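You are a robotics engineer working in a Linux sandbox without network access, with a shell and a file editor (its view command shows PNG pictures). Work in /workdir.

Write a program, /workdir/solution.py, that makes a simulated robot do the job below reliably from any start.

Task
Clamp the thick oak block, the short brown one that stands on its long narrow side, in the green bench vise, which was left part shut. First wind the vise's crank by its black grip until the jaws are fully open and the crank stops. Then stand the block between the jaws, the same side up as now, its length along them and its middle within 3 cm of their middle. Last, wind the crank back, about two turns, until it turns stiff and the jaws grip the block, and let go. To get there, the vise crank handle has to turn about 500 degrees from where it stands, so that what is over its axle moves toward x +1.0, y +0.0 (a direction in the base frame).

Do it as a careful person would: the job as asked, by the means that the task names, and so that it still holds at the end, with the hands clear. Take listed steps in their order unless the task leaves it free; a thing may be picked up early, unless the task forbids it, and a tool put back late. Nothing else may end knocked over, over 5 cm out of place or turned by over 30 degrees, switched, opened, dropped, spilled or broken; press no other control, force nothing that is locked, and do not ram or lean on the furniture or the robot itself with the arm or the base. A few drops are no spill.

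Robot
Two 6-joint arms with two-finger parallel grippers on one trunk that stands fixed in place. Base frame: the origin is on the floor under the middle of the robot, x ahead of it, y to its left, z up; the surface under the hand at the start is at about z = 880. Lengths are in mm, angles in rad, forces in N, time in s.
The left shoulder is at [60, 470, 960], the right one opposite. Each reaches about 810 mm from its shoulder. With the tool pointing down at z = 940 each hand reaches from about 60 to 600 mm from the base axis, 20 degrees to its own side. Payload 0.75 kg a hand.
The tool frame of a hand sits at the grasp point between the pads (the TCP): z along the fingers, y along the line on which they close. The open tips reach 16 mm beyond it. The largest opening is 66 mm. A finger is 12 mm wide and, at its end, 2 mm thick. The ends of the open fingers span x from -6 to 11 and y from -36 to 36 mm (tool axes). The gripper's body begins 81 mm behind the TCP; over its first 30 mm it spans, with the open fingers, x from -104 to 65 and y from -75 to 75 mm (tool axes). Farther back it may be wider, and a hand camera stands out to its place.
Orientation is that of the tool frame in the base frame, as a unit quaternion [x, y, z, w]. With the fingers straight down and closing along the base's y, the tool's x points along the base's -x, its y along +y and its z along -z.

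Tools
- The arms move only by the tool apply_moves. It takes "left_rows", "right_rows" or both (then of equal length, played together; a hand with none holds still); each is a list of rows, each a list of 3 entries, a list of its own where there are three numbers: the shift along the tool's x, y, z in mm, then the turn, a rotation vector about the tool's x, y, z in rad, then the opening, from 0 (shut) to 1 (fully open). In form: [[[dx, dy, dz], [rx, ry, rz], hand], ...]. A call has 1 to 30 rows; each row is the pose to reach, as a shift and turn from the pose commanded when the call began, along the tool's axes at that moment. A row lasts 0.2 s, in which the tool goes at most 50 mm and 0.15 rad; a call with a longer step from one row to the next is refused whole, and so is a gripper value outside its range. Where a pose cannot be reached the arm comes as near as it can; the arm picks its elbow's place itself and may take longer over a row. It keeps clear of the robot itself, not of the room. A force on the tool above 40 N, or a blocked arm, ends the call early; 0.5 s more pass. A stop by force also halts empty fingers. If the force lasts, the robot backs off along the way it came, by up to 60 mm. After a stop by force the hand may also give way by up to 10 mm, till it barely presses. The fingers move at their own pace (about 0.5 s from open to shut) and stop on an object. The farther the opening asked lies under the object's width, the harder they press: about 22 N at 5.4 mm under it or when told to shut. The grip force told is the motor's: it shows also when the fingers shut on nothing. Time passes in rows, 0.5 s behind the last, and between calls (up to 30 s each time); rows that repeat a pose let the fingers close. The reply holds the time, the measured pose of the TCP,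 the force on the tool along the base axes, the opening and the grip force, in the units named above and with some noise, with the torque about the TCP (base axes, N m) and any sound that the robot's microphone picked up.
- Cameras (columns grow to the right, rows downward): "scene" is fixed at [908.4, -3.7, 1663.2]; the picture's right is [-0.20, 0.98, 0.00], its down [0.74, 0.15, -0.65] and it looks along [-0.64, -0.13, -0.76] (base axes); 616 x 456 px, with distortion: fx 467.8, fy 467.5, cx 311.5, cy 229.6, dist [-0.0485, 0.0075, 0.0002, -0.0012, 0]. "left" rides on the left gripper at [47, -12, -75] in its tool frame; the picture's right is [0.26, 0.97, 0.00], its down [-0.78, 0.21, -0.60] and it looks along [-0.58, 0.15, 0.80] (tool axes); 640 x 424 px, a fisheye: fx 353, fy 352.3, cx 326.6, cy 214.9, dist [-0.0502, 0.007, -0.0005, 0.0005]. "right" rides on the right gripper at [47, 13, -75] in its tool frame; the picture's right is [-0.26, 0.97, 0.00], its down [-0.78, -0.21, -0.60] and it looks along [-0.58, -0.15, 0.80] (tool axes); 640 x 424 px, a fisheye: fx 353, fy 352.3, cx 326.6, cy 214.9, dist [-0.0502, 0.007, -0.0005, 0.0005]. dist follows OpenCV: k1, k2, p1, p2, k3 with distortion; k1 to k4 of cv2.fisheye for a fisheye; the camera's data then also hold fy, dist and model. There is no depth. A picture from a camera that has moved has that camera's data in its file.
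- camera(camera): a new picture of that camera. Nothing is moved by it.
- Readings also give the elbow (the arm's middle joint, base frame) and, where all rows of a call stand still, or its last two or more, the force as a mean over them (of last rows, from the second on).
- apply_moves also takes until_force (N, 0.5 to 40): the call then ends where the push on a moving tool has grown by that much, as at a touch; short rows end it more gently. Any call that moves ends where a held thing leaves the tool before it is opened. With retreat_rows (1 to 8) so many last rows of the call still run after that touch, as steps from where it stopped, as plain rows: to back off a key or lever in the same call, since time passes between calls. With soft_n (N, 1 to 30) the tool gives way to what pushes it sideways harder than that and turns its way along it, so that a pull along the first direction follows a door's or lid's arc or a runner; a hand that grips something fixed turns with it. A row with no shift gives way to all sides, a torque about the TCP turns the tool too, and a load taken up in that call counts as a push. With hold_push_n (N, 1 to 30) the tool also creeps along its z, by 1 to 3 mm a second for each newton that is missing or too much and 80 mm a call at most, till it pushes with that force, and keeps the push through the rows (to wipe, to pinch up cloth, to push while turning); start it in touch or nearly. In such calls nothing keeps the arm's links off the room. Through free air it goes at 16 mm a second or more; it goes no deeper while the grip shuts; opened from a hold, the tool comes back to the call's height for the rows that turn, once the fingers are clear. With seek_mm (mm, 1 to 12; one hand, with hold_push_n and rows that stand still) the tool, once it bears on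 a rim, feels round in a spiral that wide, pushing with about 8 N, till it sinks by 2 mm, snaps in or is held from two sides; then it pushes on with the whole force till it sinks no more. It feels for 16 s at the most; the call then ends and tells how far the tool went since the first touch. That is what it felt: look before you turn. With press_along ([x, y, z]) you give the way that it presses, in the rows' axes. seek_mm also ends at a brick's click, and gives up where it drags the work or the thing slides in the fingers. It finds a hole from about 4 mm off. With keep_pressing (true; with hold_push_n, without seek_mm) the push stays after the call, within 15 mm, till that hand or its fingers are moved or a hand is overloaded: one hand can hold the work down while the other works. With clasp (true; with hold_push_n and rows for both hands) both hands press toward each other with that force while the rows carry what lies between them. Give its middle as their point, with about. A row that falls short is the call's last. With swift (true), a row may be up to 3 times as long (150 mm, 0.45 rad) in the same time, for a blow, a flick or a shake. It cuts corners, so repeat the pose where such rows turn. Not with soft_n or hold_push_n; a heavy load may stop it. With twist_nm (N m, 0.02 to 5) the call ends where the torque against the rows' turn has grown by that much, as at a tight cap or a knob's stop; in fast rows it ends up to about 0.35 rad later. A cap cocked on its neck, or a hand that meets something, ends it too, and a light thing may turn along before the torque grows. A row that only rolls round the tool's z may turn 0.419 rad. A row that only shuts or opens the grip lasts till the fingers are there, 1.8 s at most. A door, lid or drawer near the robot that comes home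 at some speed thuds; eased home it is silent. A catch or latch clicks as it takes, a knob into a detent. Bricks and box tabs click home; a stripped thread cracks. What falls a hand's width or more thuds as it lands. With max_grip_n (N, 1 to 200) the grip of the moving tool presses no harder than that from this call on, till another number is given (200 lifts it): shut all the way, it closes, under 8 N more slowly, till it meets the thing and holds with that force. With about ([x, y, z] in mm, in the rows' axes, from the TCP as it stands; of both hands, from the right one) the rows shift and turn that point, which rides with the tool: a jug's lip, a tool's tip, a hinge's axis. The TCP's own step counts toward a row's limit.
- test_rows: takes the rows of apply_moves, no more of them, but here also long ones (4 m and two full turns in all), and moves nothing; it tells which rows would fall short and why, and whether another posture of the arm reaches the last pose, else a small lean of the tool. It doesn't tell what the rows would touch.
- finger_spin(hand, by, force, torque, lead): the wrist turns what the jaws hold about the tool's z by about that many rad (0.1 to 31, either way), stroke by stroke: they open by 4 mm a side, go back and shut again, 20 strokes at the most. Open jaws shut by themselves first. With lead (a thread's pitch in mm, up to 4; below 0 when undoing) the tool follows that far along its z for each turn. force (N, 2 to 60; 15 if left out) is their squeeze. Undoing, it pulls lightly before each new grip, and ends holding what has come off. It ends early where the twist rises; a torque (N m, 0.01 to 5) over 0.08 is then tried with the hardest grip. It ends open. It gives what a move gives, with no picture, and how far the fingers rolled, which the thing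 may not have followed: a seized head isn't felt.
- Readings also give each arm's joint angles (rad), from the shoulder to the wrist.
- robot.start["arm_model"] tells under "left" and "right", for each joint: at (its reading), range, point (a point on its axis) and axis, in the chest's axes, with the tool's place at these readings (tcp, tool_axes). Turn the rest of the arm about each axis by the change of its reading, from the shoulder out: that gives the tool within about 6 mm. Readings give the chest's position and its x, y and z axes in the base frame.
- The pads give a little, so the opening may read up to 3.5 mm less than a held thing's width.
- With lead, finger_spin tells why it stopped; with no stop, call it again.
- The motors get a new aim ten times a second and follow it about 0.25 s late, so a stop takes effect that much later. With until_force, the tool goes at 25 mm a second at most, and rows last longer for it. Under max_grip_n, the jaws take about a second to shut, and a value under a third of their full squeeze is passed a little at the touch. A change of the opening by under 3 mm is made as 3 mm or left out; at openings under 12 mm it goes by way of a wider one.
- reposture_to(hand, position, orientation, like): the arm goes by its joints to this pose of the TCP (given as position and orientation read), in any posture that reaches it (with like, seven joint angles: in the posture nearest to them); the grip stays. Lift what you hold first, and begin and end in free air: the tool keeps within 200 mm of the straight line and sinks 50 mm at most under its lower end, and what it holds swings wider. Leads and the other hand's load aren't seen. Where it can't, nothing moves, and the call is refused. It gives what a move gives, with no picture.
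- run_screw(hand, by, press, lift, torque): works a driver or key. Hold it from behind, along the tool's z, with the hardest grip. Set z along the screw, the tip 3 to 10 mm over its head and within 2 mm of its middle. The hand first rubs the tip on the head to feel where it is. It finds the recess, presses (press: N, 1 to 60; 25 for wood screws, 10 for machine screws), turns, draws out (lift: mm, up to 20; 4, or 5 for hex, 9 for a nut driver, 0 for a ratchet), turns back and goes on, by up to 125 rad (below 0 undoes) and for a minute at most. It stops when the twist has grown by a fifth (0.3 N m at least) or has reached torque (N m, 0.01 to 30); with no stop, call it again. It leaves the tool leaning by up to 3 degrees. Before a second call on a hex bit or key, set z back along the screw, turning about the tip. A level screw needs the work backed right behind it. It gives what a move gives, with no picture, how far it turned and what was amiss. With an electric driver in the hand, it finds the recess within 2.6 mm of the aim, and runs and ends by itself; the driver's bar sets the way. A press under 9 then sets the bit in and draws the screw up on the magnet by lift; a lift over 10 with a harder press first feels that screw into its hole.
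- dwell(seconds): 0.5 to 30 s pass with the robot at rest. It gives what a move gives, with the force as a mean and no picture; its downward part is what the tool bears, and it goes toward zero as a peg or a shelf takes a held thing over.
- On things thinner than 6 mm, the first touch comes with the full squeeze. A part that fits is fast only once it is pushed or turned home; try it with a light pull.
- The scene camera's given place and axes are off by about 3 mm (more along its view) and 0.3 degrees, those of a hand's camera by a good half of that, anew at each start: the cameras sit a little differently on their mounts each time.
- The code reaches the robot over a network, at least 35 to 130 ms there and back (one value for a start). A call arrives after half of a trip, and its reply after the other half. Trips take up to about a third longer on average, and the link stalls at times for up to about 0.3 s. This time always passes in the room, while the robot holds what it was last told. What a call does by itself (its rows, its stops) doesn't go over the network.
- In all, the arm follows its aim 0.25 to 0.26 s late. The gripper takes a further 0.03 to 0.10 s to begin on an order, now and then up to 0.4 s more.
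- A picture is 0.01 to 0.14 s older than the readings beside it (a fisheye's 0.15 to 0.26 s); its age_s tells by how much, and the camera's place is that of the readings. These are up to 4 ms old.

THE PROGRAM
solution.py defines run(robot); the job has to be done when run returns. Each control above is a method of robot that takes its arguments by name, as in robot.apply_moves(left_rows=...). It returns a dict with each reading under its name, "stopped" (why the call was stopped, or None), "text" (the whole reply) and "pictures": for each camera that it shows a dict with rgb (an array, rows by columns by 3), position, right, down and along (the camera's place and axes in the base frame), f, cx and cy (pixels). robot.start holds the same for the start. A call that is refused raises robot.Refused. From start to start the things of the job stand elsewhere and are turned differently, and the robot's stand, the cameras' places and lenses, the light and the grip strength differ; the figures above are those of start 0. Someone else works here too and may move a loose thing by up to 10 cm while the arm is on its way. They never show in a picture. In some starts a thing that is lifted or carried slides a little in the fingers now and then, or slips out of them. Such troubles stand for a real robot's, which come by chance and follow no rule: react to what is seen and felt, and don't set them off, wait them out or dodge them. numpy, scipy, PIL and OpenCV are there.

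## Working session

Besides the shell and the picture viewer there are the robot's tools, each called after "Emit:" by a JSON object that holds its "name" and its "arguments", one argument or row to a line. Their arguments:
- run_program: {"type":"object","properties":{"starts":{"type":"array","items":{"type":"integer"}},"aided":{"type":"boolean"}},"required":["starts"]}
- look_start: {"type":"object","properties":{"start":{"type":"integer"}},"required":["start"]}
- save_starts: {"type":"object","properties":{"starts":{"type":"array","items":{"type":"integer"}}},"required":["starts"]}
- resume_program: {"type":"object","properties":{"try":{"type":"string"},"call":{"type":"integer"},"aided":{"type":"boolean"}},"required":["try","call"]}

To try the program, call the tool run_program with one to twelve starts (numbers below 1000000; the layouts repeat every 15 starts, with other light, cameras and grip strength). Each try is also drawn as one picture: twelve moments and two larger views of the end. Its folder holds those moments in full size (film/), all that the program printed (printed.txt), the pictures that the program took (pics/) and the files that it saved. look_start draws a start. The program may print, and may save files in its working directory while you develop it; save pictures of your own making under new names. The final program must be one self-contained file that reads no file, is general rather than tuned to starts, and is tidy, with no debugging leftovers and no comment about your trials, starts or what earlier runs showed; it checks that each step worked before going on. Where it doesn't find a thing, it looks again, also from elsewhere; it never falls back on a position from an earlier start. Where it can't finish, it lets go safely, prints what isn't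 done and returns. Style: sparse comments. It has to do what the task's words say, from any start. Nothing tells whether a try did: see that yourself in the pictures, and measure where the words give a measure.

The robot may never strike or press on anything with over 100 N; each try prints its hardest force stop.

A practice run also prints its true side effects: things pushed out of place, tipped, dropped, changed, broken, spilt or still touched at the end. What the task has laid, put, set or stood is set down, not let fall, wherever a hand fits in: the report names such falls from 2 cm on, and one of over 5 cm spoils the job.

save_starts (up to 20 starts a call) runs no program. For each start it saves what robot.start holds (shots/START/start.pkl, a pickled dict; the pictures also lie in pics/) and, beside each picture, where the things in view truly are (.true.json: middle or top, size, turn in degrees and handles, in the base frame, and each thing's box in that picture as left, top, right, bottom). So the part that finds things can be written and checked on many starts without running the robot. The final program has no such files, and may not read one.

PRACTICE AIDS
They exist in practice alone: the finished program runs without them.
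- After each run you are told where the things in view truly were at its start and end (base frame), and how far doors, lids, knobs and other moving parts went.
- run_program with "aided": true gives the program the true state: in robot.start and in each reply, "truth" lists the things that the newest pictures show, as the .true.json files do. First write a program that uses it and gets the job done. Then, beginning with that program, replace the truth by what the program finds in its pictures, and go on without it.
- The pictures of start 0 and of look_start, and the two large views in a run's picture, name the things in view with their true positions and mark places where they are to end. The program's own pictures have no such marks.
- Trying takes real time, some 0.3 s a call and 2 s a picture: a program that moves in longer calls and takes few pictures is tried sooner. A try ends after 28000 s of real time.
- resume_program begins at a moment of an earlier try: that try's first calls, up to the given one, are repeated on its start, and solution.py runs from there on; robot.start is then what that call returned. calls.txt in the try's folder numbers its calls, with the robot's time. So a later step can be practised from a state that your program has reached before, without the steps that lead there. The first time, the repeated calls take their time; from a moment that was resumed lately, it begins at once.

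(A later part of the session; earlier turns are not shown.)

```bash
cd /workdir/dev; cat p5_crank.py p8_job.py
```

```text
# ---------------------------------------------------------------- the crank

STEP = rad(15)
TILTS = (20, 30, 40, 50, 60, 70, 80)
ROLLS = np.arange(-8, 9) * STEP
BACK = 27.0


def on_grip(angle, tilt, roll, back=0.0):
    """The tool on the crank's grip, or backed off along its fingers, in the vise's frame."""
    axes = rot([roll, 0, 0]) @ rot(UP * np.pi) @ leaning(tilt)
    return Pose(crank_point(angle) + axes[:, 2] * (np.array([0, 3, 3]) - back), axes)


class Drift:
    """Maps true poses to readings, or back: the joints' errors shift the wrist and turn the hand about it."""

    def __init__(self, before=ORIGIN, after=ORIGIN):
        self.turn, self.shift = after.R @ before.R.T, after(WRIST) - before(WRIST)

    def __call__(self, pose):
        axes = self.turn @ pose.R
        return Pose(pose(WRIST) + self.shift - axes @ WRIST, axes)


class Crank:
    """Winds in strokes: the grip is fixed to its bar, so the hand rolls with it and then takes hold anew."""

    def __init__(self, job):
        self.job, self.stance = job, None
        self.to_reading = self.to_truth = Drift()
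        self.arm = min(job.arms, key=lambda arm: norm(arm.shoulder - job.vise([400, 0, 0])))
        self.surveys = {bend: self.survey(bend) for bend in (1, -1)}
        worst = {bend: min(max(self.strokes(bend, a * STEP, way), default=[-9])[0] for a in range(24) for way in (1, -1))
                 for bend in self.surveys}
        self.bend = 1 if worst[1] > worst[-1] - 0.15 else -1
        LOG("crank arm", self.arm.side, worst)  # DBG

    def comfort(self, angle, pose, bend):
        """Margin and posture for a pose in the vise's frame, with the crank at this angle."""
        arm, vise = self.arm, self.job.vise
        q = arm.solve(self.to_reading(vise * pose), bend)
        if arm.ease(q) < 0:
            return -1.0, q
        bar = np.array([crank_point(angle, 158, r) for r in range(-60, 89, 15)] + [crank_point(angle, 162, 0)])
        room = min(arm.room(q, []) - 8, distance(pose(HAND_POINTS), [(BENCH_SHAPE, ORIGIN)]) - 10,
                   distance(pose(HAND_POINTS[4:]), [(vise_shape(angle)[6:-1], ORIGIN)]) - 5,
                   distance(bar, [(HAND_BODY[:-1], pose)]) - 8)
        return min(arm.ease(q), room / 50), q

    def survey(self, bend):
        """Margin and posture of holding the grip, by tilt, crank angle and roll."""
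        ease = np.zeros((len(TILTS), 24, len(ROLLS)))
        postures = np.zeros(ease.shape + (6,))
        for t, a, r in np.ndindex(ease.shape):
            ease[t, a, r], postures[t, a, r] = self.comfort(a * STEP, on_grip(a * STEP, TILTS[t], ROLLS[r]), bend)
            if ease[t, a, r] > 0:
                backed = self.comfort(a * STEP, on_grip(a * STEP, TILTS[t], ROLLS[r], BACK), bend)[0]
                ease[t, a, r] = min(ease[t, a, r], backed + 0.04)
        return ease, postures

    def strokes(self, bend, angle, way, wanted=8 * STEP):
        """Yields the merit, stance (tilt and first roll) and length of each stroke that can follow."""
        ease, postures = self.surveys[bend]
        first = int(np.round(angle / STEP))
        for t, r in np.ndindex(len(TILTS), len(ROLLS)):
            last = t, first % 24, r
            least, elbow = ease[last], 1.8
            for n in range(1, min(8, r if way > 0 else len(ROLLS) - 1 - r) + 1):
                here = t, (first + way * n) % 24, r - way * n
                least, elbow = min(least, ease[here]), min(elbow, postures[here][2])
                if least < 0.06 or np.abs(postures[here] - postures[last]).max() > 0.7:
                    break
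                last, length = here, n * STEP + way * (first * STEP - angle)
                merit = 1.5 * min(length / wanted, 1) + 3 * min(least, 0.3) + 7 * min(least, 0.16) + 0.8 * elbow
                merit -= abs(TILTS[t] - 52) / 150 + ROLLS[r] ** 4 / 60
                yield merit, (TILTS[t], ROLLS[r] + first * STEP - angle), length

    def plan(self, way, wanted, avoid, firm):
        """The best next stroke, unlike the stances to avoid. For a firm push a pad stands square to it."""
        options = []
        for merit, (tilt, roll), length in self.strokes(self.bend, self.job.angle, way, wanted):
            merit -= sum(abs(tilt - t) < 15 and abs(roll - r) < 1.5 * STEP for t, r in avoid)
            options.append((merit - 0.8 * firm * np.sin(roll + self.job.angle) ** 2, (tilt, roll), length))
        if not options:
            raise Unfinished("the hand cannot follow the crank any further")
        return max(options)[1:]

    def sight(self):
        """Finds the crank in the hand's own picture, which also tells the arm's error."""
        job, arm, view = self.job, self.arm, self.job.look(self.arm.side)

        def fitted(pose, angle, shift, tilt, crank):
            S = merged(freedoms(pose, [shift] * 3, [tilt] * 3, arm.pose.p), freedoms(pose, crank=crank))
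            return search(view, vise_shape, pose, angle, S, [(BENCH_SHAPE + IN_JAWS * job.loaded, pose)])

        expected, fits = arm.pose * self.to_truth(arm.pose).inv() * job.vise, []
        for pose, shift, least in (expected, 7, 0.46), (expected, 14, 0.43), (job.vise, 10, 0.33):
            body = fitted(pose, job.angle, shift, 3, 8).pose
            turn = max(rad(np.arange(-180, 180, 2)), key=lambda t: crank_support(view, body, job.angle + t) - 1.5 * abs(t))
            fits.append(fitted(body, job.angle + turn, 3, 1.5, 2))
            fit = max(fits, key=lambda fit: fit.score)
            DBG_SIGHT(job, arm, view, fit, crank_support(view, fit.pose, fit.angle))  # DBG
            crank = crank_support(view, fit.pose, fit.angle)
            if fit.count > 60 and crank > 6 and fit.match + min(crank, 20) / 150 > least:
                true, job.angle = job.vise * fit.pose.inv() * arm.pose, fit.angle
                self.to_reading, self.to_truth = Drift(true, arm.pose), Drift(arm.pose, true)
                return True
        return False

    def command(self, pose):
        return self.to_reading(self.job.vise * pose)

    def passable(self, path, margin=0.0):
        margins, postures = zip(*(self.comfort(self.job.angle, pose, self.bend) for pose in path))
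        return min(margins) > margin and np.abs(np.diff(postures, axis=0)).max() < 0.7

    def standoff(self, stance):
        """A pose well clear of the crank from which the hand can go straight to the grip."""
        near = on_grip(self.job.angle, *stance, BACK)
        finger = -near.R[:, 2]
        options = (near.shifted(far * unit(way)) for far in (85, 60, 40, 25)
                   for way in (finger, finger + UP, finger + EYE[0], UP + EYE[0] / 2, UP))
        return next((pose for pose in options
                     if self.passable([near, *line(near, pose, 15.0)]) and self.passable([pose, pose], 0.12)), near)

    def leave(self):
        if self.stance is not None:
            stance, self.stance = self.stance, None
            self.arm.fingers(1.0)
            for pose in on_grip(self.job.angle, *stance, BACK), self.standoff(stance):
                self.arm.reach(self.command(pose), 8, stops=1)

    def approach(self, stance):
        """Brings the open hand up to the grip and makes sure of where the grip is."""
        job, arm, before = self.job, self.arm, self.job.angle
        path = [on_grip(job.angle, *s, BACK) for s in np.linspace(self.stance or stance, stance, 16)]
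        if self.stance is not None and self.passable(path):
            went = arm.through([self.command(pose) for pose in path], 15.0)
        else:
            self.leave()
            there = arm.travel(arm.solve(self.command(self.standoff(stance)), self.bend), job.obstacles(arm))
            if not there or not self.sight() or abs(job.angle - before) > STEP:
                return False
            went = arm.reach(self.command(on_grip(job.angle, *stance, BACK)), 5)
        if went:
            self.stance = stance
        elif self.stance is not None:
            self.stance = min((self.stance, stance), key=lambda s: arm.pose.gap(self.command(on_grip(before, *s)))[1])
        return went and self.sight() and abs(job.angle - before) < 2 * STEP

    def take(self, stance):
        if self.approach(stance) and self.arm.reach(self.command(on_grip(self.job.angle, *stance)), 2.5, 12.0):
            LOG("  take", np.degrees(self.job.angle), stance[0], np.degrees(stance[1]), "off", self.arm.pose.p - self.command(on_grip(self.job.angle, *stance)).p, self.arm.q)  # DBG
            if self.arm.fingers(0.0) and 13 < self.arm.width < 25:
                return True
        LOG("  TAKE FAILED", stance, self.arm.width)  # DBG
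        self.leave()
        return False

    def hand(self):
        return self.job.vise.inv() * self.to_truth(self.arm.pose)

    def stroke(self, way, length, firm):
        """Turns the held crank and lets go. A firm stroke feels its way; True if the crank then stands."""
        job, arm, first, held = self.job, self.arm, self.job.angle, self.hand()

        def turned(by):
            turn = rot([-way * by, 0, 0])
            return self.command(Pose(UP * AXLE_Z - turn @ UP * AXLE_Z - [way * by * LEAD, 0, 0], turn) * held)

        def ahead(by):
            return unit(turned(by + 0.01).p - turned(by).p)

        sent, done, lift, miss, stands = 0.0, 0.0, 0.0, np.zeros(3), False
        while (done if firm else sent) < length and not stands and arm.width > 12:
            start, sent = sent, sent + rad(3) if firm else min(sent + rad(20), length)
            if firm:
                near = min(sent, done + rad(6))
                poses = line(arm.aim, turned(near).shifted(miss + ahead(done) * CRANK_R * (sent - near)), 10.0)
            else:
                rows = max(5, int(np.abs(arm.near(turned(sent)) - arm.near(turned(start))).max() / 0.08))
                poses = [turned(by).shifted(miss + lift * UP) for by in np.linspace(start, sent, rows + 1)[1:]]
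            went = arm.play(poses + poses[-1:])
            step = wrap(way * swing(held.p - UP * AXLE_Z, self.hand().p - UP * AXLE_Z, -EYE[0]) - done)
            done += step
            miss = 0.7 * (arm.pose.p - turned(done).p)
            lift = 0.0 if firm else np.clip(lift + 0.8 * (turned(sent).p - turned(done).p)[2], -8, 32)
            LOG("    sent %.0f done %.1f lead %.1f" % tuple(np.degrees([first + way * sent, first + way * done, sent - done])), "push %.0f F %.0f" % (-arm.force @ ahead(done), norm(arm.force)), arm.force, arm.width, arm.pose.p - arm.aim.p, lift, miss, DBG_TRUE("vise crank handle", "now"))  # DBG
            stiff = firm and step < rad(1.5) and norm(arm.force) > 33
            stands = not went or stiff or sent - done > rad(28)
        job.angle = first + way * done
        self.stance = self.stance[0], self.stance[1] - way * done
        arm.play(line(arm.aim, turned(done).shifted(miss + lift / 2 * UP), 10.0))
        arm.fingers(1.0)
        return stands

    def wind(self, way, due, doubt):
        """Winds until the crank stands against the hand: at the angle due, or twice within doubt short of it."""
        job, avoid, stood = self.job, [], np.inf
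        for _ in range(45):
            left = way * (due - job.angle)
            if left < -np.pi / 2 or len(avoid) > 5:
                break
            firm = left < rad(50)
            wanted = max(left, 0) + rad(25) if firm else min(left - rad(25), 8 * STEP)
            stance, length = self.plan(way, wanted, avoid, firm)
            if not self.take(stance):
                avoid.append(stance)
            elif not self.stroke(way, length if firm else min(length, wanted), firm):
                avoid = []
            else:
                self.arm.reach(self.command(on_grip(job.angle, *self.stance, BACK)), 6)
                self.sight()
                left, again = way * (due - job.angle), abs(job.angle - stood) < rad(3)
                if firm and left < (doubt if again else 0):
                    self.leave()
                    return True
                avoid, stood = (avoid if again else []) + [stance], job.angle
        self.leave()
        return False


# ---------------------------------------------------------------- the job

CLUTTER = [slab(-1500, 70, 1500, 0, 90)]
CLAMPED = (50 - BLOCK[1]) / LEAD


class Job:
    def __init__(self, robot):
        self.robot = robot
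        self.arms = [Arm(robot, "left"), Arm(robot, "right")]
        self.angle, self.loaded = rad(500), False
        self.vise = self.crank = None
        self.handler = Handler(self)

    def look(self, camera):
        reply = self.robot.camera(camera=camera)
        DBG_KEEP(self, reply, camera)  # DBG
        return View(reply["pictures"][camera], camera)

    def blockers(self, camera, vise=True):
        solids = [solid for arm in self.arms if arm.side != camera for solid in arm.solids()]
        return solids + ([(vise_shape(self.angle), self.vise)] if vise else [])

    def obstacles(self, arm, clutter=True):
        others = [solid for other in self.arms if other is not arm for solid in other.solids()]
        if self.vise is None:
            return [([slab(200, 1500, 1500, BENCH - 45, BENCH + 170)], ORIGIN)] + others
        return [(BENCH_SHAPE + (CLUTTER + IN_JAWS) * clutter + vise_shape(self.angle), self.vise)] + others

    def align(self, view, hiding=()):
        """Corrects a camera's place so that it shows the vise where it is taken to be."""
        shift, tilt = (3.0, 0.2) if view.camera == "scene" else (9.0, 2.5)
        S = merged(freedoms(self.vise, [shift] * 3, [tilt] * 3, view.pose.p), freedoms(self.vise, [3] * 3, crank=4))
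        blockers = [*self.blockers(view.camera, vise=False), *hiding, (BENCH_SHAPE, self.vise)]
        fit = search(view, vise_shape, self.vise, self.angle, S, blockers)
        DBG_ALIGN(self, view, fit, blockers)  # DBG
        if fit.match < 0.24 or fit.count < 40:
            return False
        view.pose = self.vise * fit.pose.inv() * view.pose
        return True

    def park(self, other=None):
        for arm in self.arms:
            q = arm.solve(Pose(arm.shoulder + [220, 0, 220], leaning(0)))
            if arm is not other and np.abs(arm.q - q).max() > 0.15:
                arm.travel(q, self.obstacles(arm))

    def views(self, places):
        """Yields the scene's picture, and then hand cameras' pictures of the places from high above."""
        self.park()
        yield self.look("scene")
        for place in places:
            arm = min(self.arms, key=lambda arm: norm(arm.shoulder - place))
            x, y, _ = place - arm.shoulder
            axes = rot(UP * np.arctan2(y, x)) @ leaning(0)
            pose = arm.drawn_in(Pose(place - axes @ arm.mount([0, 0, 430]), axes), 0.9)
            self.park(other=arm)
            if arm.travel(arm.solve(pose), self.obstacles(arm)):
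                yield self.look(arm.side)

    def locate_vise(self):
        first, best = View(self.robot.start["pictures"]["scene"], "scene"), None
        for view in chain([first], self.views(grid((450,), (-250, 150, -550, 450), BENCH))):
            fit = find_vise(view, self.angle, self.blockers(view.camera, vise=False))
            if fit is not None and fit.match > 0.3 and (best is None or fit.score > best.score):
                best = fit
            LOG("vise", view.camera, fit and (fit.pose.p, np.degrees(fit.pose.yaw), fit.score, fit.match, fit.count))  # DBG
            if best is not None and best.score > (45 if view is first else 28):
                self.vise = upright(*best.pose.p[:2], BENCH, best.pose.yaw)
                return
        raise Unfinished("the vise was not found")

    def locate_block(self, tried):
        """The likeliest place of the standing block; each failed try there counts against it."""
        places = self.vise(grid((-60,), (-230, 230, -420, 420)))
        found = []
        for view in self.views(sorted((p for p in places if p[0] > 300), key=lambda p: norm(p - self.vise.p))):
            if view.camera != "scene":
                self.align(view)
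            fits = find_block(view, self.vise, self.blockers(view.camera))
            DBG_CANDS(self, view, fits)  # DBG
            for fit in fits:
                block = upright(*fit.pose.p[:2], BENCH + BLOCK[2] / 2, fit.pose.yaw)
                found.append((fit.cover - 0.4 * sum(norm(block.p - other.p) < 30 for other in tried), block))
            if any(merit > 1.4 for merit, _ in found):
                break
        merit, block = max(found, key=lambda item: item[0], default=(0, None))
        if merit < 0.4:
            raise Unfinished("no standing block was found that a hand can take")
        return block

    def load(self):
        """Stands the block in the open vise."""
        handler, tried = self.handler, []
        for _ in range(8):
            tried.append(self.locate_block(tried))
            if handler.pick(tried[-1]):
                tried.pop()
                handler.place()
                self.loaded = handler.standing()
                if self.loaded:
                    return
        raise Unfinished("the block does not stand in the vise")

    def wind(self, way, due, doubt, trouble):
        self.park(other=self.crank.arm)
        if not self.crank.wind(way, due, doubt):
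            raise Unfinished(trouble)
        LOG("WOUND", np.degrees(self.angle))  # DBG

    def run(self):
        self.locate_vise()
        self.crank = Crank(self)
        self.wind(-1, rad(3), rad(8), "the crank is not at its open stop")
        self.load()
        self.wind(1, CLAMPED + rad(10), rad(25), "the crank did not turn stiff on the block")
        self.handler.cameras = [self.crank.arm.side, "scene"]
        if not self.handler.standing():
            raise Unfinished("the pictures do not show the block in the middle of the jaws")

    def finish(self):
        self.handler.put_back()
        if self.crank is not None:
            self.crank.leave()
        self.park()


def run(robot):
    job = Job(robot)
    try:
        job.run()
    except (Unfinished, robot.Refused) as trouble:
        print("Not done:", trouble)
    else:
        print("The block is clamped in the vise.")
    job.finish()
```

```bash
cd /workdir/dev; cat p6_block.py dbg.py lg.sh
```

```text
# ---------------------------------------------------------------- the block

OVER_JAWS = JAW_Z - SLIDE_Z
HOVER = OVER_JAWS + 28
Carry = namedtuple("Carry", "arm grip turn lean share")


def on_block(turn, tilt):
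    """The tool on the block, shallow enough for the fingertips to stay above the jaws."""
    return upright(0, 0, 0, turn) * Pose(UP * (BLOCK[2] / 2 - 7), leaning(tilt))


def in_vise(turn, lean=0.0, above=0.0):
    """The block over its seat. Higher up it may lean toward the arm, which gains reach."""
    foot = Pose(UP * (SLIDE_Z + above), rot([0, rad(lean) * ramp(above, 25, OVER_JAWS + 10), 0]))
    return foot * upright(0, 0, BLOCK[2] / 2, turn)


def way_over(arm, start, hover, share):
    """The tool's stops from the bench to over the vise; it rises over the given share of the way."""
    back = rot((1 - max(share, 0)) * rotvec(start.R @ hover.R.T)[2] * UP)
    via = Pose(hover.p + (1 - share) * (start.p - hover.p) * [1, 1, 0], back @ hover.R)
    elbow = min(0.8, arm.solve(hover)[2])
    return [arm.drawn_in(start.shifted(30 * UP), elbow), arm.drawn_in(via, elbow), hover]


class Handler:
    """Takes the block to the vise with one hand, while the other hand's camera watches it go in."""

    def __init__(self, job):
        self.job = job
        self.carry = self.arm = self.grip = None
        self.trail, self.cameras = [], ["scene"]

    def plan(self, block):
        """The easiest hold and way over for a block that stands there; None if there is none."""
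        job, holds = self.job, []
        vise = [(vise_shape(job.angle), job.vise)]
        for arm, side, tilt, turn, lean in product(job.arms, (0, np.pi), range(-70, 71, 5), (np.pi / 2, -np.pi / 2),
                                                   (0, 5, -5, 10, -10)):
            grip, hover = on_block(side, tilt), job.vise * in_vise(turn, lean, HOVER)
            ends = [pose * grip for pose in (block, hover.shifted(15 * UP), job.vise * in_vise(turn))]
            ease = min(arm.ease(arm.solve(pose)) for pose in ends)
            if ease > 0.02:
                room = min(arm.room(arm.solve(ends[0]), [*vise, (BENCH_SHAPE, job.vise)]),
                           distance(ends[2](HAND_POINTS[4:]), vise) + 5)
                cost = abs(tilt) / 500 + 0.1 * (tilt < 0) + abs(lean) / 200 + block.gap(hover)[1] / 10
                if room > 10:
                    holds.append((min(room, 30) / 150 - cost, ease, Carry(arm, grip, turn, lean, 0)))
        options = []
        for merit, ease, carry in sorted(holds, key=lambda hold: -hold[0] - min(hold[1], 0.4))[:25]:
            arm, grip = carry.arm, carry.grip
            body = np.vstack([grip.inv()(BLOCK_POINTS), HAND_POINTS])
            for share in (-0.15, 0, 0.2, 0.4, 0.6):
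                stops = way_over(arm, block * grip, job.vise * in_vise(carry.turn, carry.lean, HOVER) * grip, share)
                postures = [arm.solve(pose) for pose in (block * grip, *stops)]
                path = legs(postures, 0.08)
                least = min(ease, *map(arm.ease, path))
                poses = [arm.at(q) for q in (postures[0], *path)]
                gaps = np.array([distance(pose(body), vise) for pose in poses])
                gone = norm(np.array([pose.p for pose in poses]) - poses[0].p)
                gap = min(gaps[gone > 45].min(), 25) if gaps.min() > min(20, gaps[0] - 3) else 0
                tilt = max(np.arccos(min(1, (pose * grip.inv()).R[2, 2])) for pose in poses)
                if least > 0.02 and gap > 10 and tilt < 0.45:
                    options.append((merit + min(least, 0.4) + gap / 100 - abs(share) / 50, carry._replace(share=share)))
                    DBG_OPT(options[-1][0], arm.side, np.degrees(np.arccos(-grip.R[2, 2])), carry.turn, carry.lean, share, least, gap, np.degrees(tilt))  # DBG
        DBG_OPT()  # DBG
        return max(options, key=lambda option: option[0])[1] if options else None

    def sight(self, camera, block, shift, least):
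        """The standing block in a new picture, near a guess; None if it is not there."""
        view, blockers = self.job.look(camera), self.job.blockers(camera)
        fit = max((search(view, block_shape, block, 0.0, loose(view, block, s, s / 2), blockers) for s in (shift, 2 * shift)),
                  key=lambda fit: fit.score)
        DBG_BLOCK(self.job, view, fit)  # DBG
        there = fit.count > 30 and fit.match > 0.2 and fit.cover > least and woodiness(view, fit.pose, blockers) > 0.7
        return fit.pose if there else None

    def viewpoint(self, arm, block, grip):
        """A posture from which the hand's camera has all of the block in view."""
        hold, options = block * grip, []
        for far, turn in product((230, 200, 270), (0, -15, 15, -30, 30, 45)):
            axes = hold.R @ rot([0, rad(turn), 0])
            ray = axes @ arm.mount.R @ unit(np.array([0, -0.25, 1]))
            q = arm.solve(arm.drawn_in(Pose(block.p - far * ray - axes @ arm.mount.p, axes), 0.6))
            if arm.ease(q) > 0.05:
                room = arm.room(q, self.job.obstacles(arm))
                options.append((min(room, 55) - abs(turn) / 5 - abs(far - 230) / 10, tuple(q)))
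        return np.array(max(options)[1]) if options else None

    def pick(self, block):
        """Looks at the block from near by and takes hold of it. False if that did not work."""
        job, carry = self.job, self.plan(block)
        if carry is None:
            return False
        arm = carry.arm
        job.park(other=arm)
        if not arm.travel(self.viewpoint(arm, block, carry.grip), job.obstacles(arm)):
            return False
        seen = self.sight(arm.side, block, 14, 0.5)
        if seen is None:
            return False

        def above(height):
            return (seen * carry.grip).shifted(height * UP)

        things = job.obstacles(arm, clutter=False) + [(block_shape(), seen)]
        if arm.travel(arm.solve(arm.drawn_in(above(65), 0.55)), things):
            for _ in range(3):
                arm.reach(arm.drawn_in(above(33), 0.33), 3, 15.0, stops=2)
                before, seen = seen, self.sight(arm.side, seen, 4, 0.1)
                if seen is None or abs(before.inv()(seen.p)[1]) < 4:
                    break
            if seen is not None and arm.reach(above(12), 3, 10.0) and arm.reach(above(0), 2.5, 10.0):
                LOG("grasp off", arm.pose.p - above(0).p, seen.p, arm.q, "lead", arm.aim.p - arm.pose.p)  # DBG
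                self.carry, self.arm, self.grip = carry, arm, seen.inv() * arm.pose
                if abs(arm.pose.p[2] - above(0).p[2]) < 6 and arm.fingers(0.0) and self.holding():
                    self.trail = [arm.pose]
                    return True
        LOG("PICK FAILED", arm.width)  # DBG
        self.withdraw(arm, 1.0)
        return False

    def withdraw(self, arm, opening):
        """Opens the hand and lifts it clear of the block."""
        start, self.trail = arm.pose, []
        arm.fingers(opening)
        for height in (30, 60):
            arm.reach(arm.drawn_in(start.shifted(height * UP), min(arm.q[2] - 0.1, 0.6)), 8, 12.0, stops=3)
        arm.fingers(1.0)

    def holding(self):
        return abs(self.arm.width - BLOCK[1] + 1) < 5

    def held(self):
        return self.arm.pose * self.grip.inv()

    def target(self, above):
        return self.job.vise * in_vise(self.carry.turn, self.carry.lean, above)

    def post(self):
        """Brings the other hand's camera to where it looks along the jaws."""
        job, options = self.job, []
        watcher = next(arm for arm in job.arms if arm is not self.arm)
        centre = job.vise([0, 0, JAW_Z + 5])
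        worker = [solid for above in (0, HOVER)
                  for solid in self.arm.solids(self.arm.solve(self.target(above) * self.grip))]
        for bearing, rise, far, roll in product(range(0, 360, 15), (15, 30), (270, 330), range(-180, 180, 30)):
            ray = -job.vise.R @ rot(UP * rad(bearing)) @ rot([0, -rad(rise), 0]) @ EYE[0]
            right = unit(cross(ray, UP))
            axes = np.column_stack([right, cross(ray, right), ray]) @ rot(UP * rad(roll)) @ rot([-0.15, 0, 0])
            eye = Pose(centre - far * ray, axes)
            q = watcher.solve(eye * watcher.mount.inv())
            if watcher.ease(q) > 0.15 and q[2] > 0.9:
                rays = unit(self.target(30)(BLOCK_POINTS[::5]) - eye.p)
                hidden = np.mean([cast(shape, at.inv()(eye.p), rays @ at.R).min(0) < far - 90 for shape, at in worker])
                askew = abs(abs(np.cos(rad(bearing))) - 0.4)
                options.append((-askew - 4 * hidden - far / 600 - np.abs(q - watcher.q).sum() / 20, tuple(q)))
        things = job.obstacles(watcher)
        free = (np.array(q) for _, q in sorted(options, reverse=True) if watcher.room(np.array(q), things + worker) > 60)
        posted = any(watcher.travel(q, things) for q in islice(free, 3))
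        self.cameras = [watcher.side] * posted + ["scene"]
        LOG("post", posted, watcher.pose.p, watcher.q)  # DBG

    def locate(self, block, spread):
        """The block's pose against the vise, both seen in the same pictures; None if no camera shows it."""
        job, found = self.job, None
        for camera in self.cameras:
            view, blockers = job.look(camera), job.blockers(camera)
            if job.align(view, [(block_shape(), block)]):
                fit = search(view, block_shape, block, 0.0, spread, blockers)
                DBG_HELD(job, view, fit, block)  # DBG
                if fit.match > 0.3 and fit.count > 15 and woodiness(view, fit.pose, blockers) > 0.6:
                    found, block, spread = fit.pose, fit.pose, fit.spread
        return found

    def measure(self, doubt):
        """Corrects the hold by what the cameras show, for the arm's error and for a slide in the fingers."""
        for size in (doubt, 2.5 * doubt):
            block = self.held()
            block = self.locate(block, freedoms(block, size * np.array([6, 4, 5]), size * np.array([2, 4, 2]), self.arm.pose.p))
            if block is not None:
                self.grip = block.inv() * self.arm.pose
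                return True
        return False

    def move(self, above, within, stops=3):
        return self.arm.reach(self.target(above) * self.grip, within, 12.0, stops=stops) and self.holding()

    def bring(self):
        """Lifts the block and carries it to over the jaws."""
        arm = self.arm
        if arm.q[2] < 0.78:
            arm.fold(0.85)
            LOG("fold", arm.q, arm.pose.p - self.trail[0].p, arm.force)  # DBG
        for stop in way_over(arm, self.trail[0], self.target(HOVER) * self.grip, self.carry.share):
            arrived = self.holding() and arm.reach(stop, 6, 20.0, straight=False, stops=5)
            LOG("carry", arm.pose.p - stop.p, arm.aim.p - arm.pose.p, arm.q, arm.force, arm.width, DBG_TRUE("oak corner block", "centre"))  # DBG
            if not (arrived and self.holding()):
                return False
            self.trail.append(stop)
        return True

    def line_up(self, above, doubt):
        for _ in range(6):
            if not self.measure(doubt):
                return False
            off, doubt = (self.held()(BLOCK_POINTS) - self.target(above)(BLOCK_POINTS)) @ self.job.vise.R, 1.0
            LOG("over", above, np.abs(off).max(0))  # DBG
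            if (np.abs(off) < [3.2, 8, 6]).all():
                return True
            self.move(above, 1.5)
            if not self.holding():
                return False
        return np.abs(off[:, 0]).max() < 5

    def lower(self):
        """Lets the block down until it bears, and takes the push off again."""
        arm, free, still = self.arm, self.arm.aim, 0
        while still < 2 or arm.aim.p[2] > arm.pose.p[2] - 7:
            before = arm.pose.p[2]
            if not arm.through([arm.aim.shifted(-5 * UP)]) or not self.holding() or before < BENCH + 50:
                return
            free, still = (arm.aim, 0) if before - arm.pose.p[2] > 1.5 else (free, still + 1)
            LOG("lower", self.held().p - self.target(0).p, arm.aim.p - arm.pose.p, arm.force, DBG_TRUE("oak corner block", "centre"))  # DBG
        arm.through([free.shifted(min(arm.pose.p[2] + 6 - free.p[2], 0) * UP)], 5.0)

    def insert(self):
        """Lines the block up with the jaws and stands it on the slide between them."""
        if not (self.line_up(HOVER, 2.0) and self.move(OVER_JAWS + 9, 2) and self.line_up(OVER_JAWS + 9, 1.0)):
            return False
        for above in (OVER_JAWS - 4, 38, 25, 15, 5):
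            if not self.move(above, 3, stops=1) or (above == 25 and not self.measure(1.0)):
                return False
            LOG("down", above, self.held().p - self.target(above).p, self.arm.aim.p - self.arm.pose.p, self.arm.force, DBG_TRUE("oak corner block", "centre"))  # DBG
        self.lower()
        self.measure(1.0)
        LOG("seated", self.held().p - self.target(0).p)  # DBG
        return self.holding() and (np.abs(self.job.vise.inv()(self.held().p) - in_vise(0).p) < [8, 18, 10]).all()

    def place(self):
        """Stands the held block in the vise and lets go. If that fails, it goes back on the bench."""
        self.post()
        if self.bring():
            for _ in range(3):
                if self.insert():
                    self.withdraw(self.arm, 0.8)
                    return True
                LOG("INSERT FAILED", self.arm.width)  # DBG
                if not self.holding():
                    break
                self.move(HOVER, 5)
        self.put_back()
        return False

    def put_back(self):
        if not self.trail:
            return
        arm = self.arm
        LOG("PUT BACK", arm.width)  # DBG
        if self.holding():
            for stop in self.trail[:0:-1] + [arm.drawn_in(self.trail[0].shifted(20 * UP), 0.35)]:
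                arm.reach(stop, 5, 15.0, straight=False, stops=3)
            self.lower()
        self.withdraw(arm, 1.0)

    def standing(self):
        """Whether the pictures show the block upright in the middle of the jaws."""
        seat = self.job.vise * in_vise(np.pi / 2)
        block = self.locate(seat, freedoms(seat, (15, 4, 3), (3, 1.5, 2)))
        LOG("standing", block and self.job.vise.inv()(block.p) - in_vise(0).p)  # DBG
        return block is not None and all(np.abs(seat.inv()(block.p)) < [25, 10, 9]) and bool(block.R[2, 2] > 0.98)


import pickle, os
np.set_printoptions(precision=1,suppress=True,linewidth=200)
import sys
def LOG(*a):
    f=sys.stdout if 'dv' in sys.modules else open('log.txt','a')
    print(*[round(float(x),2) if isinstance(x,(float,np.floating)) else x for x in a],file=f); f.flush()
_N=[0]; TRUTH={}
def DBG_KEEP(job,reply,camera):
    _N[0]+=1; TRUTH.clear(); TRUTH.update({t['name']:t for t in reply.get('truth',[])})
    arms={a.side:(a.pose.p,a.pose.R,a.q,a.width) for a in job.arms}
    pickle.dump(dict(reply={k:v for k,v in reply.items() if k!='arm_model'},arms=arms,angle=job.angle,vise=None if job.vise is None else (job.vise.p,job.vise.R)),open('k%03d_%s.pkl'%(_N[0],camera),'wb'))
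def DBG_DRAW(view,items,tag=''):
    im=np.ascontiguousarray(view.rgb[...,::-1])
    for parts,pose,*bl in items:
        e=outline(parts,pose,view,bl[0] if bl else ()); xy=view.project(pose(e.P))
        for p,kd in zip(xy,e.kind):
            if np.abs(p).max()<2000: cv2.circle(im,tuple(p.round().astype(int)),1,[(255,255,0),(0,0,255),(0,255,255),(255,0,0)][kd],-1)
    cv2.imwrite('o%03d_%s%s.jpg'%(_N[0],view.camera,tag),im)
def DBG_SIGHT(job,arm,view,fit,grip):
    g=crank_point(fit.angle); h=TRUTH.get('vise crank handle')
    LOG('  sight',_N[0],'m %.2f n %d grip %.2f'%(fit.match,fit.count,grip),'ang %.1f (was %.1f)'%(np.degrees(fit.angle),np.degrees(job.angle)),'true',h and h['now'],'err',fit.pose(g)-job.vise(g),np.degrees(rotvec(fit.pose.R@job.vise.R.T)))
    DBG_DRAW(view,[(vise_shape(fit.angle),fit.pose,[(BENCH_SHAPE+IN_JAWS*job.loaded,fit.pose)])])
def RESUME(robot,start):
    s=pickle.load(open('/workdir/shots/%d/start.pkl'%start,'rb'))
    if 'arm_model' in robot.start and 'pictures' in robot.start and len(robot.start['pictures'])==3 and robot.start['clock']<0.5: return Job(robot)
    now=robot.apply_moves(left_rows=[[[0,0,0],[0,0,0],1.0]]) if 'left_position' not in robot.start else robot.start
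    keep=robot.start
    robot.start=s
    job=Job(robot)
    for a in job.arms: a.read(now); a.aim=a.pose; a.opening=1.0 if a.width>60 else 0.0
    return job
_REC=[]
def DBG_REPLY(arm,reply):
    _REC.append(dict(side=arm.side,aim=(arm.aim.p,arm.aim.R),qa=arm.solve(arm.aim,np.sign(arm.q[4])),q=arm.q,pose=(arm.pose.p,arm.pose.R),f=arm.force,t=reply[arm.side+'_torque'],stopped=reply['stopped'],w=arm.width,clock=reply['clock']))
    pickle.dump(_REC,open('rec.pkl','wb'))
    TRUTH.update({t['name']:t for t in reply.get('truth',[])})
    if reply['stopped'] or 'short' in reply['text']: LOG(arm.side,'REPLY',[l[:220] for l in reply['text'].split('\n') if ('short' in l or 'stop' in l) and not l.startswith('stops so')])
    for l in reply['text'].split('\n'):
        if 'sound' in l or 'heard' in l: LOG('SOUND',l[:200])
def DBG_TRUE(name,key): return TRUTH.get(name,{}).get(key)
_O=[]
def DBG_OPT(*a):
    if a: _O.append(a); return
    for o in sorted(_O,reverse=True)[:1]: LOG('plan merit,side,tilt,turn,lean,share,ease,gap',*o)
    _O.clear()
def DBG_BLOCK(job,view,fit):
    bl=job.blockers(view.camera)
    LOG('  block',_N[0],view.camera,'s %.1f m %.2f c %.2f n %d'%(fit.score,fit.match,fit.cover,fit.count),'wood %.2f'%woodiness(view,fit.pose,bl),fit.pose.p,np.degrees(rotvec(fit.pose.R)),'true',DBG_TRUE('oak corner block','centre'),DBG_TRUE('oak corner block','yaw'))
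    DBG_DRAW(view,[(block_shape(),fit.pose,bl)])
def DBG_ALIGN(job,view,fit,bl):
    LOG('  align',_N[0],view.camera,'m %.2f n %d ang %.0f'%(fit.match,fit.count,np.degrees(fit.angle)),fit.pose.p-job.vise.p,np.degrees(rotvec(fit.pose.R@job.vise.R.T)))
    DBG_DRAW(view,[(vise_shape(fit.angle),fit.pose,bl)])
def TRUE_VISE():
    h=TRUTH.get('vise crank handle')
    if h is None: return None
    u=unit(-np.array(h['axis'],float)); o=np.array(h['pivot'])-(90-LEAD*rad(h['now']))*u
    return upright(o[0],o[1],880,np.arctan2(u[1],u[0]))
def DBG_HELD(job,view,fit,before):
    rel=job.vise.inv()*fit.pose; V=TRUE_VISE(); c=DBG_TRUE('oak corner block','centre')
    r=rel.R@rot(-UP*np.sign(rel.yaw)*np.pi/2)
    LOG('  held',_N[0],view.camera,'m %.2f c %.2f n %d w %.2f'%(fit.match,fit.cover,fit.count,woodiness(view,fit.pose,job.blockers(view.camera))),'rel',rel.p,np.degrees(rotvec(r)),'true',V and c and V.inv()(c),DBG_TRUE('oak corner block','yaw'),'sd',norm(job.vise.R.T@fit.spread[3:6]),np.degrees(norm(job.vise.R.T@fit.spread[:3])),'moved',fit.pose.p-before.p)
    DBG_DRAW(view,[(vise_shape(job.angle),job.vise,[(block_shape(),fit.pose)]+job.blockers(view.camera,False)),(block_shape(),fit.pose,job.blockers(view.camera))])
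def DBG_CANDS(job,view,fits):
    fits=sorted(fits,key=lambda f:-f.cover)
    for f in fits[:3]: LOG('  cand',_N[0],view.camera,'c %.2f m %.2f n %d'%(f.cover,f.match,f.count),f.pose.p,np.degrees(f.pose.yaw),'true',DBG_TRUE('oak corner block','centre'))
    DBG_DRAW(view,[(block_shape(),f.pose) for f in fits[:1]])
def DBG_BEST(fits):
    c=DBG_TRUE('oak corner block','centre')
    return next(f for f in fits if c is None or norm(f.pose.p-c)<25).pose
#!/bin/bash
# short digest of the logs of a run
for d in /workdir/runs/$1_*; do echo "== $(basename $d)"; grep -E '^(seated|fold|INSERT|PICK|PUT|standing|post False|SOUND|WOUND|SLIP)|REPLY|FAILED|NO ROUTE|NOT THERE|refused' $d/log.txt | sed -E "s/REPLY \['stopped in row [0-9]+ \([a-z]+ hand\): (the force on the tool passed its limit)?/STOP/; s/\(the readings.*//; s/np.float64//g" | cut -c1-110 | tr '\n' '|'; echo; done
```

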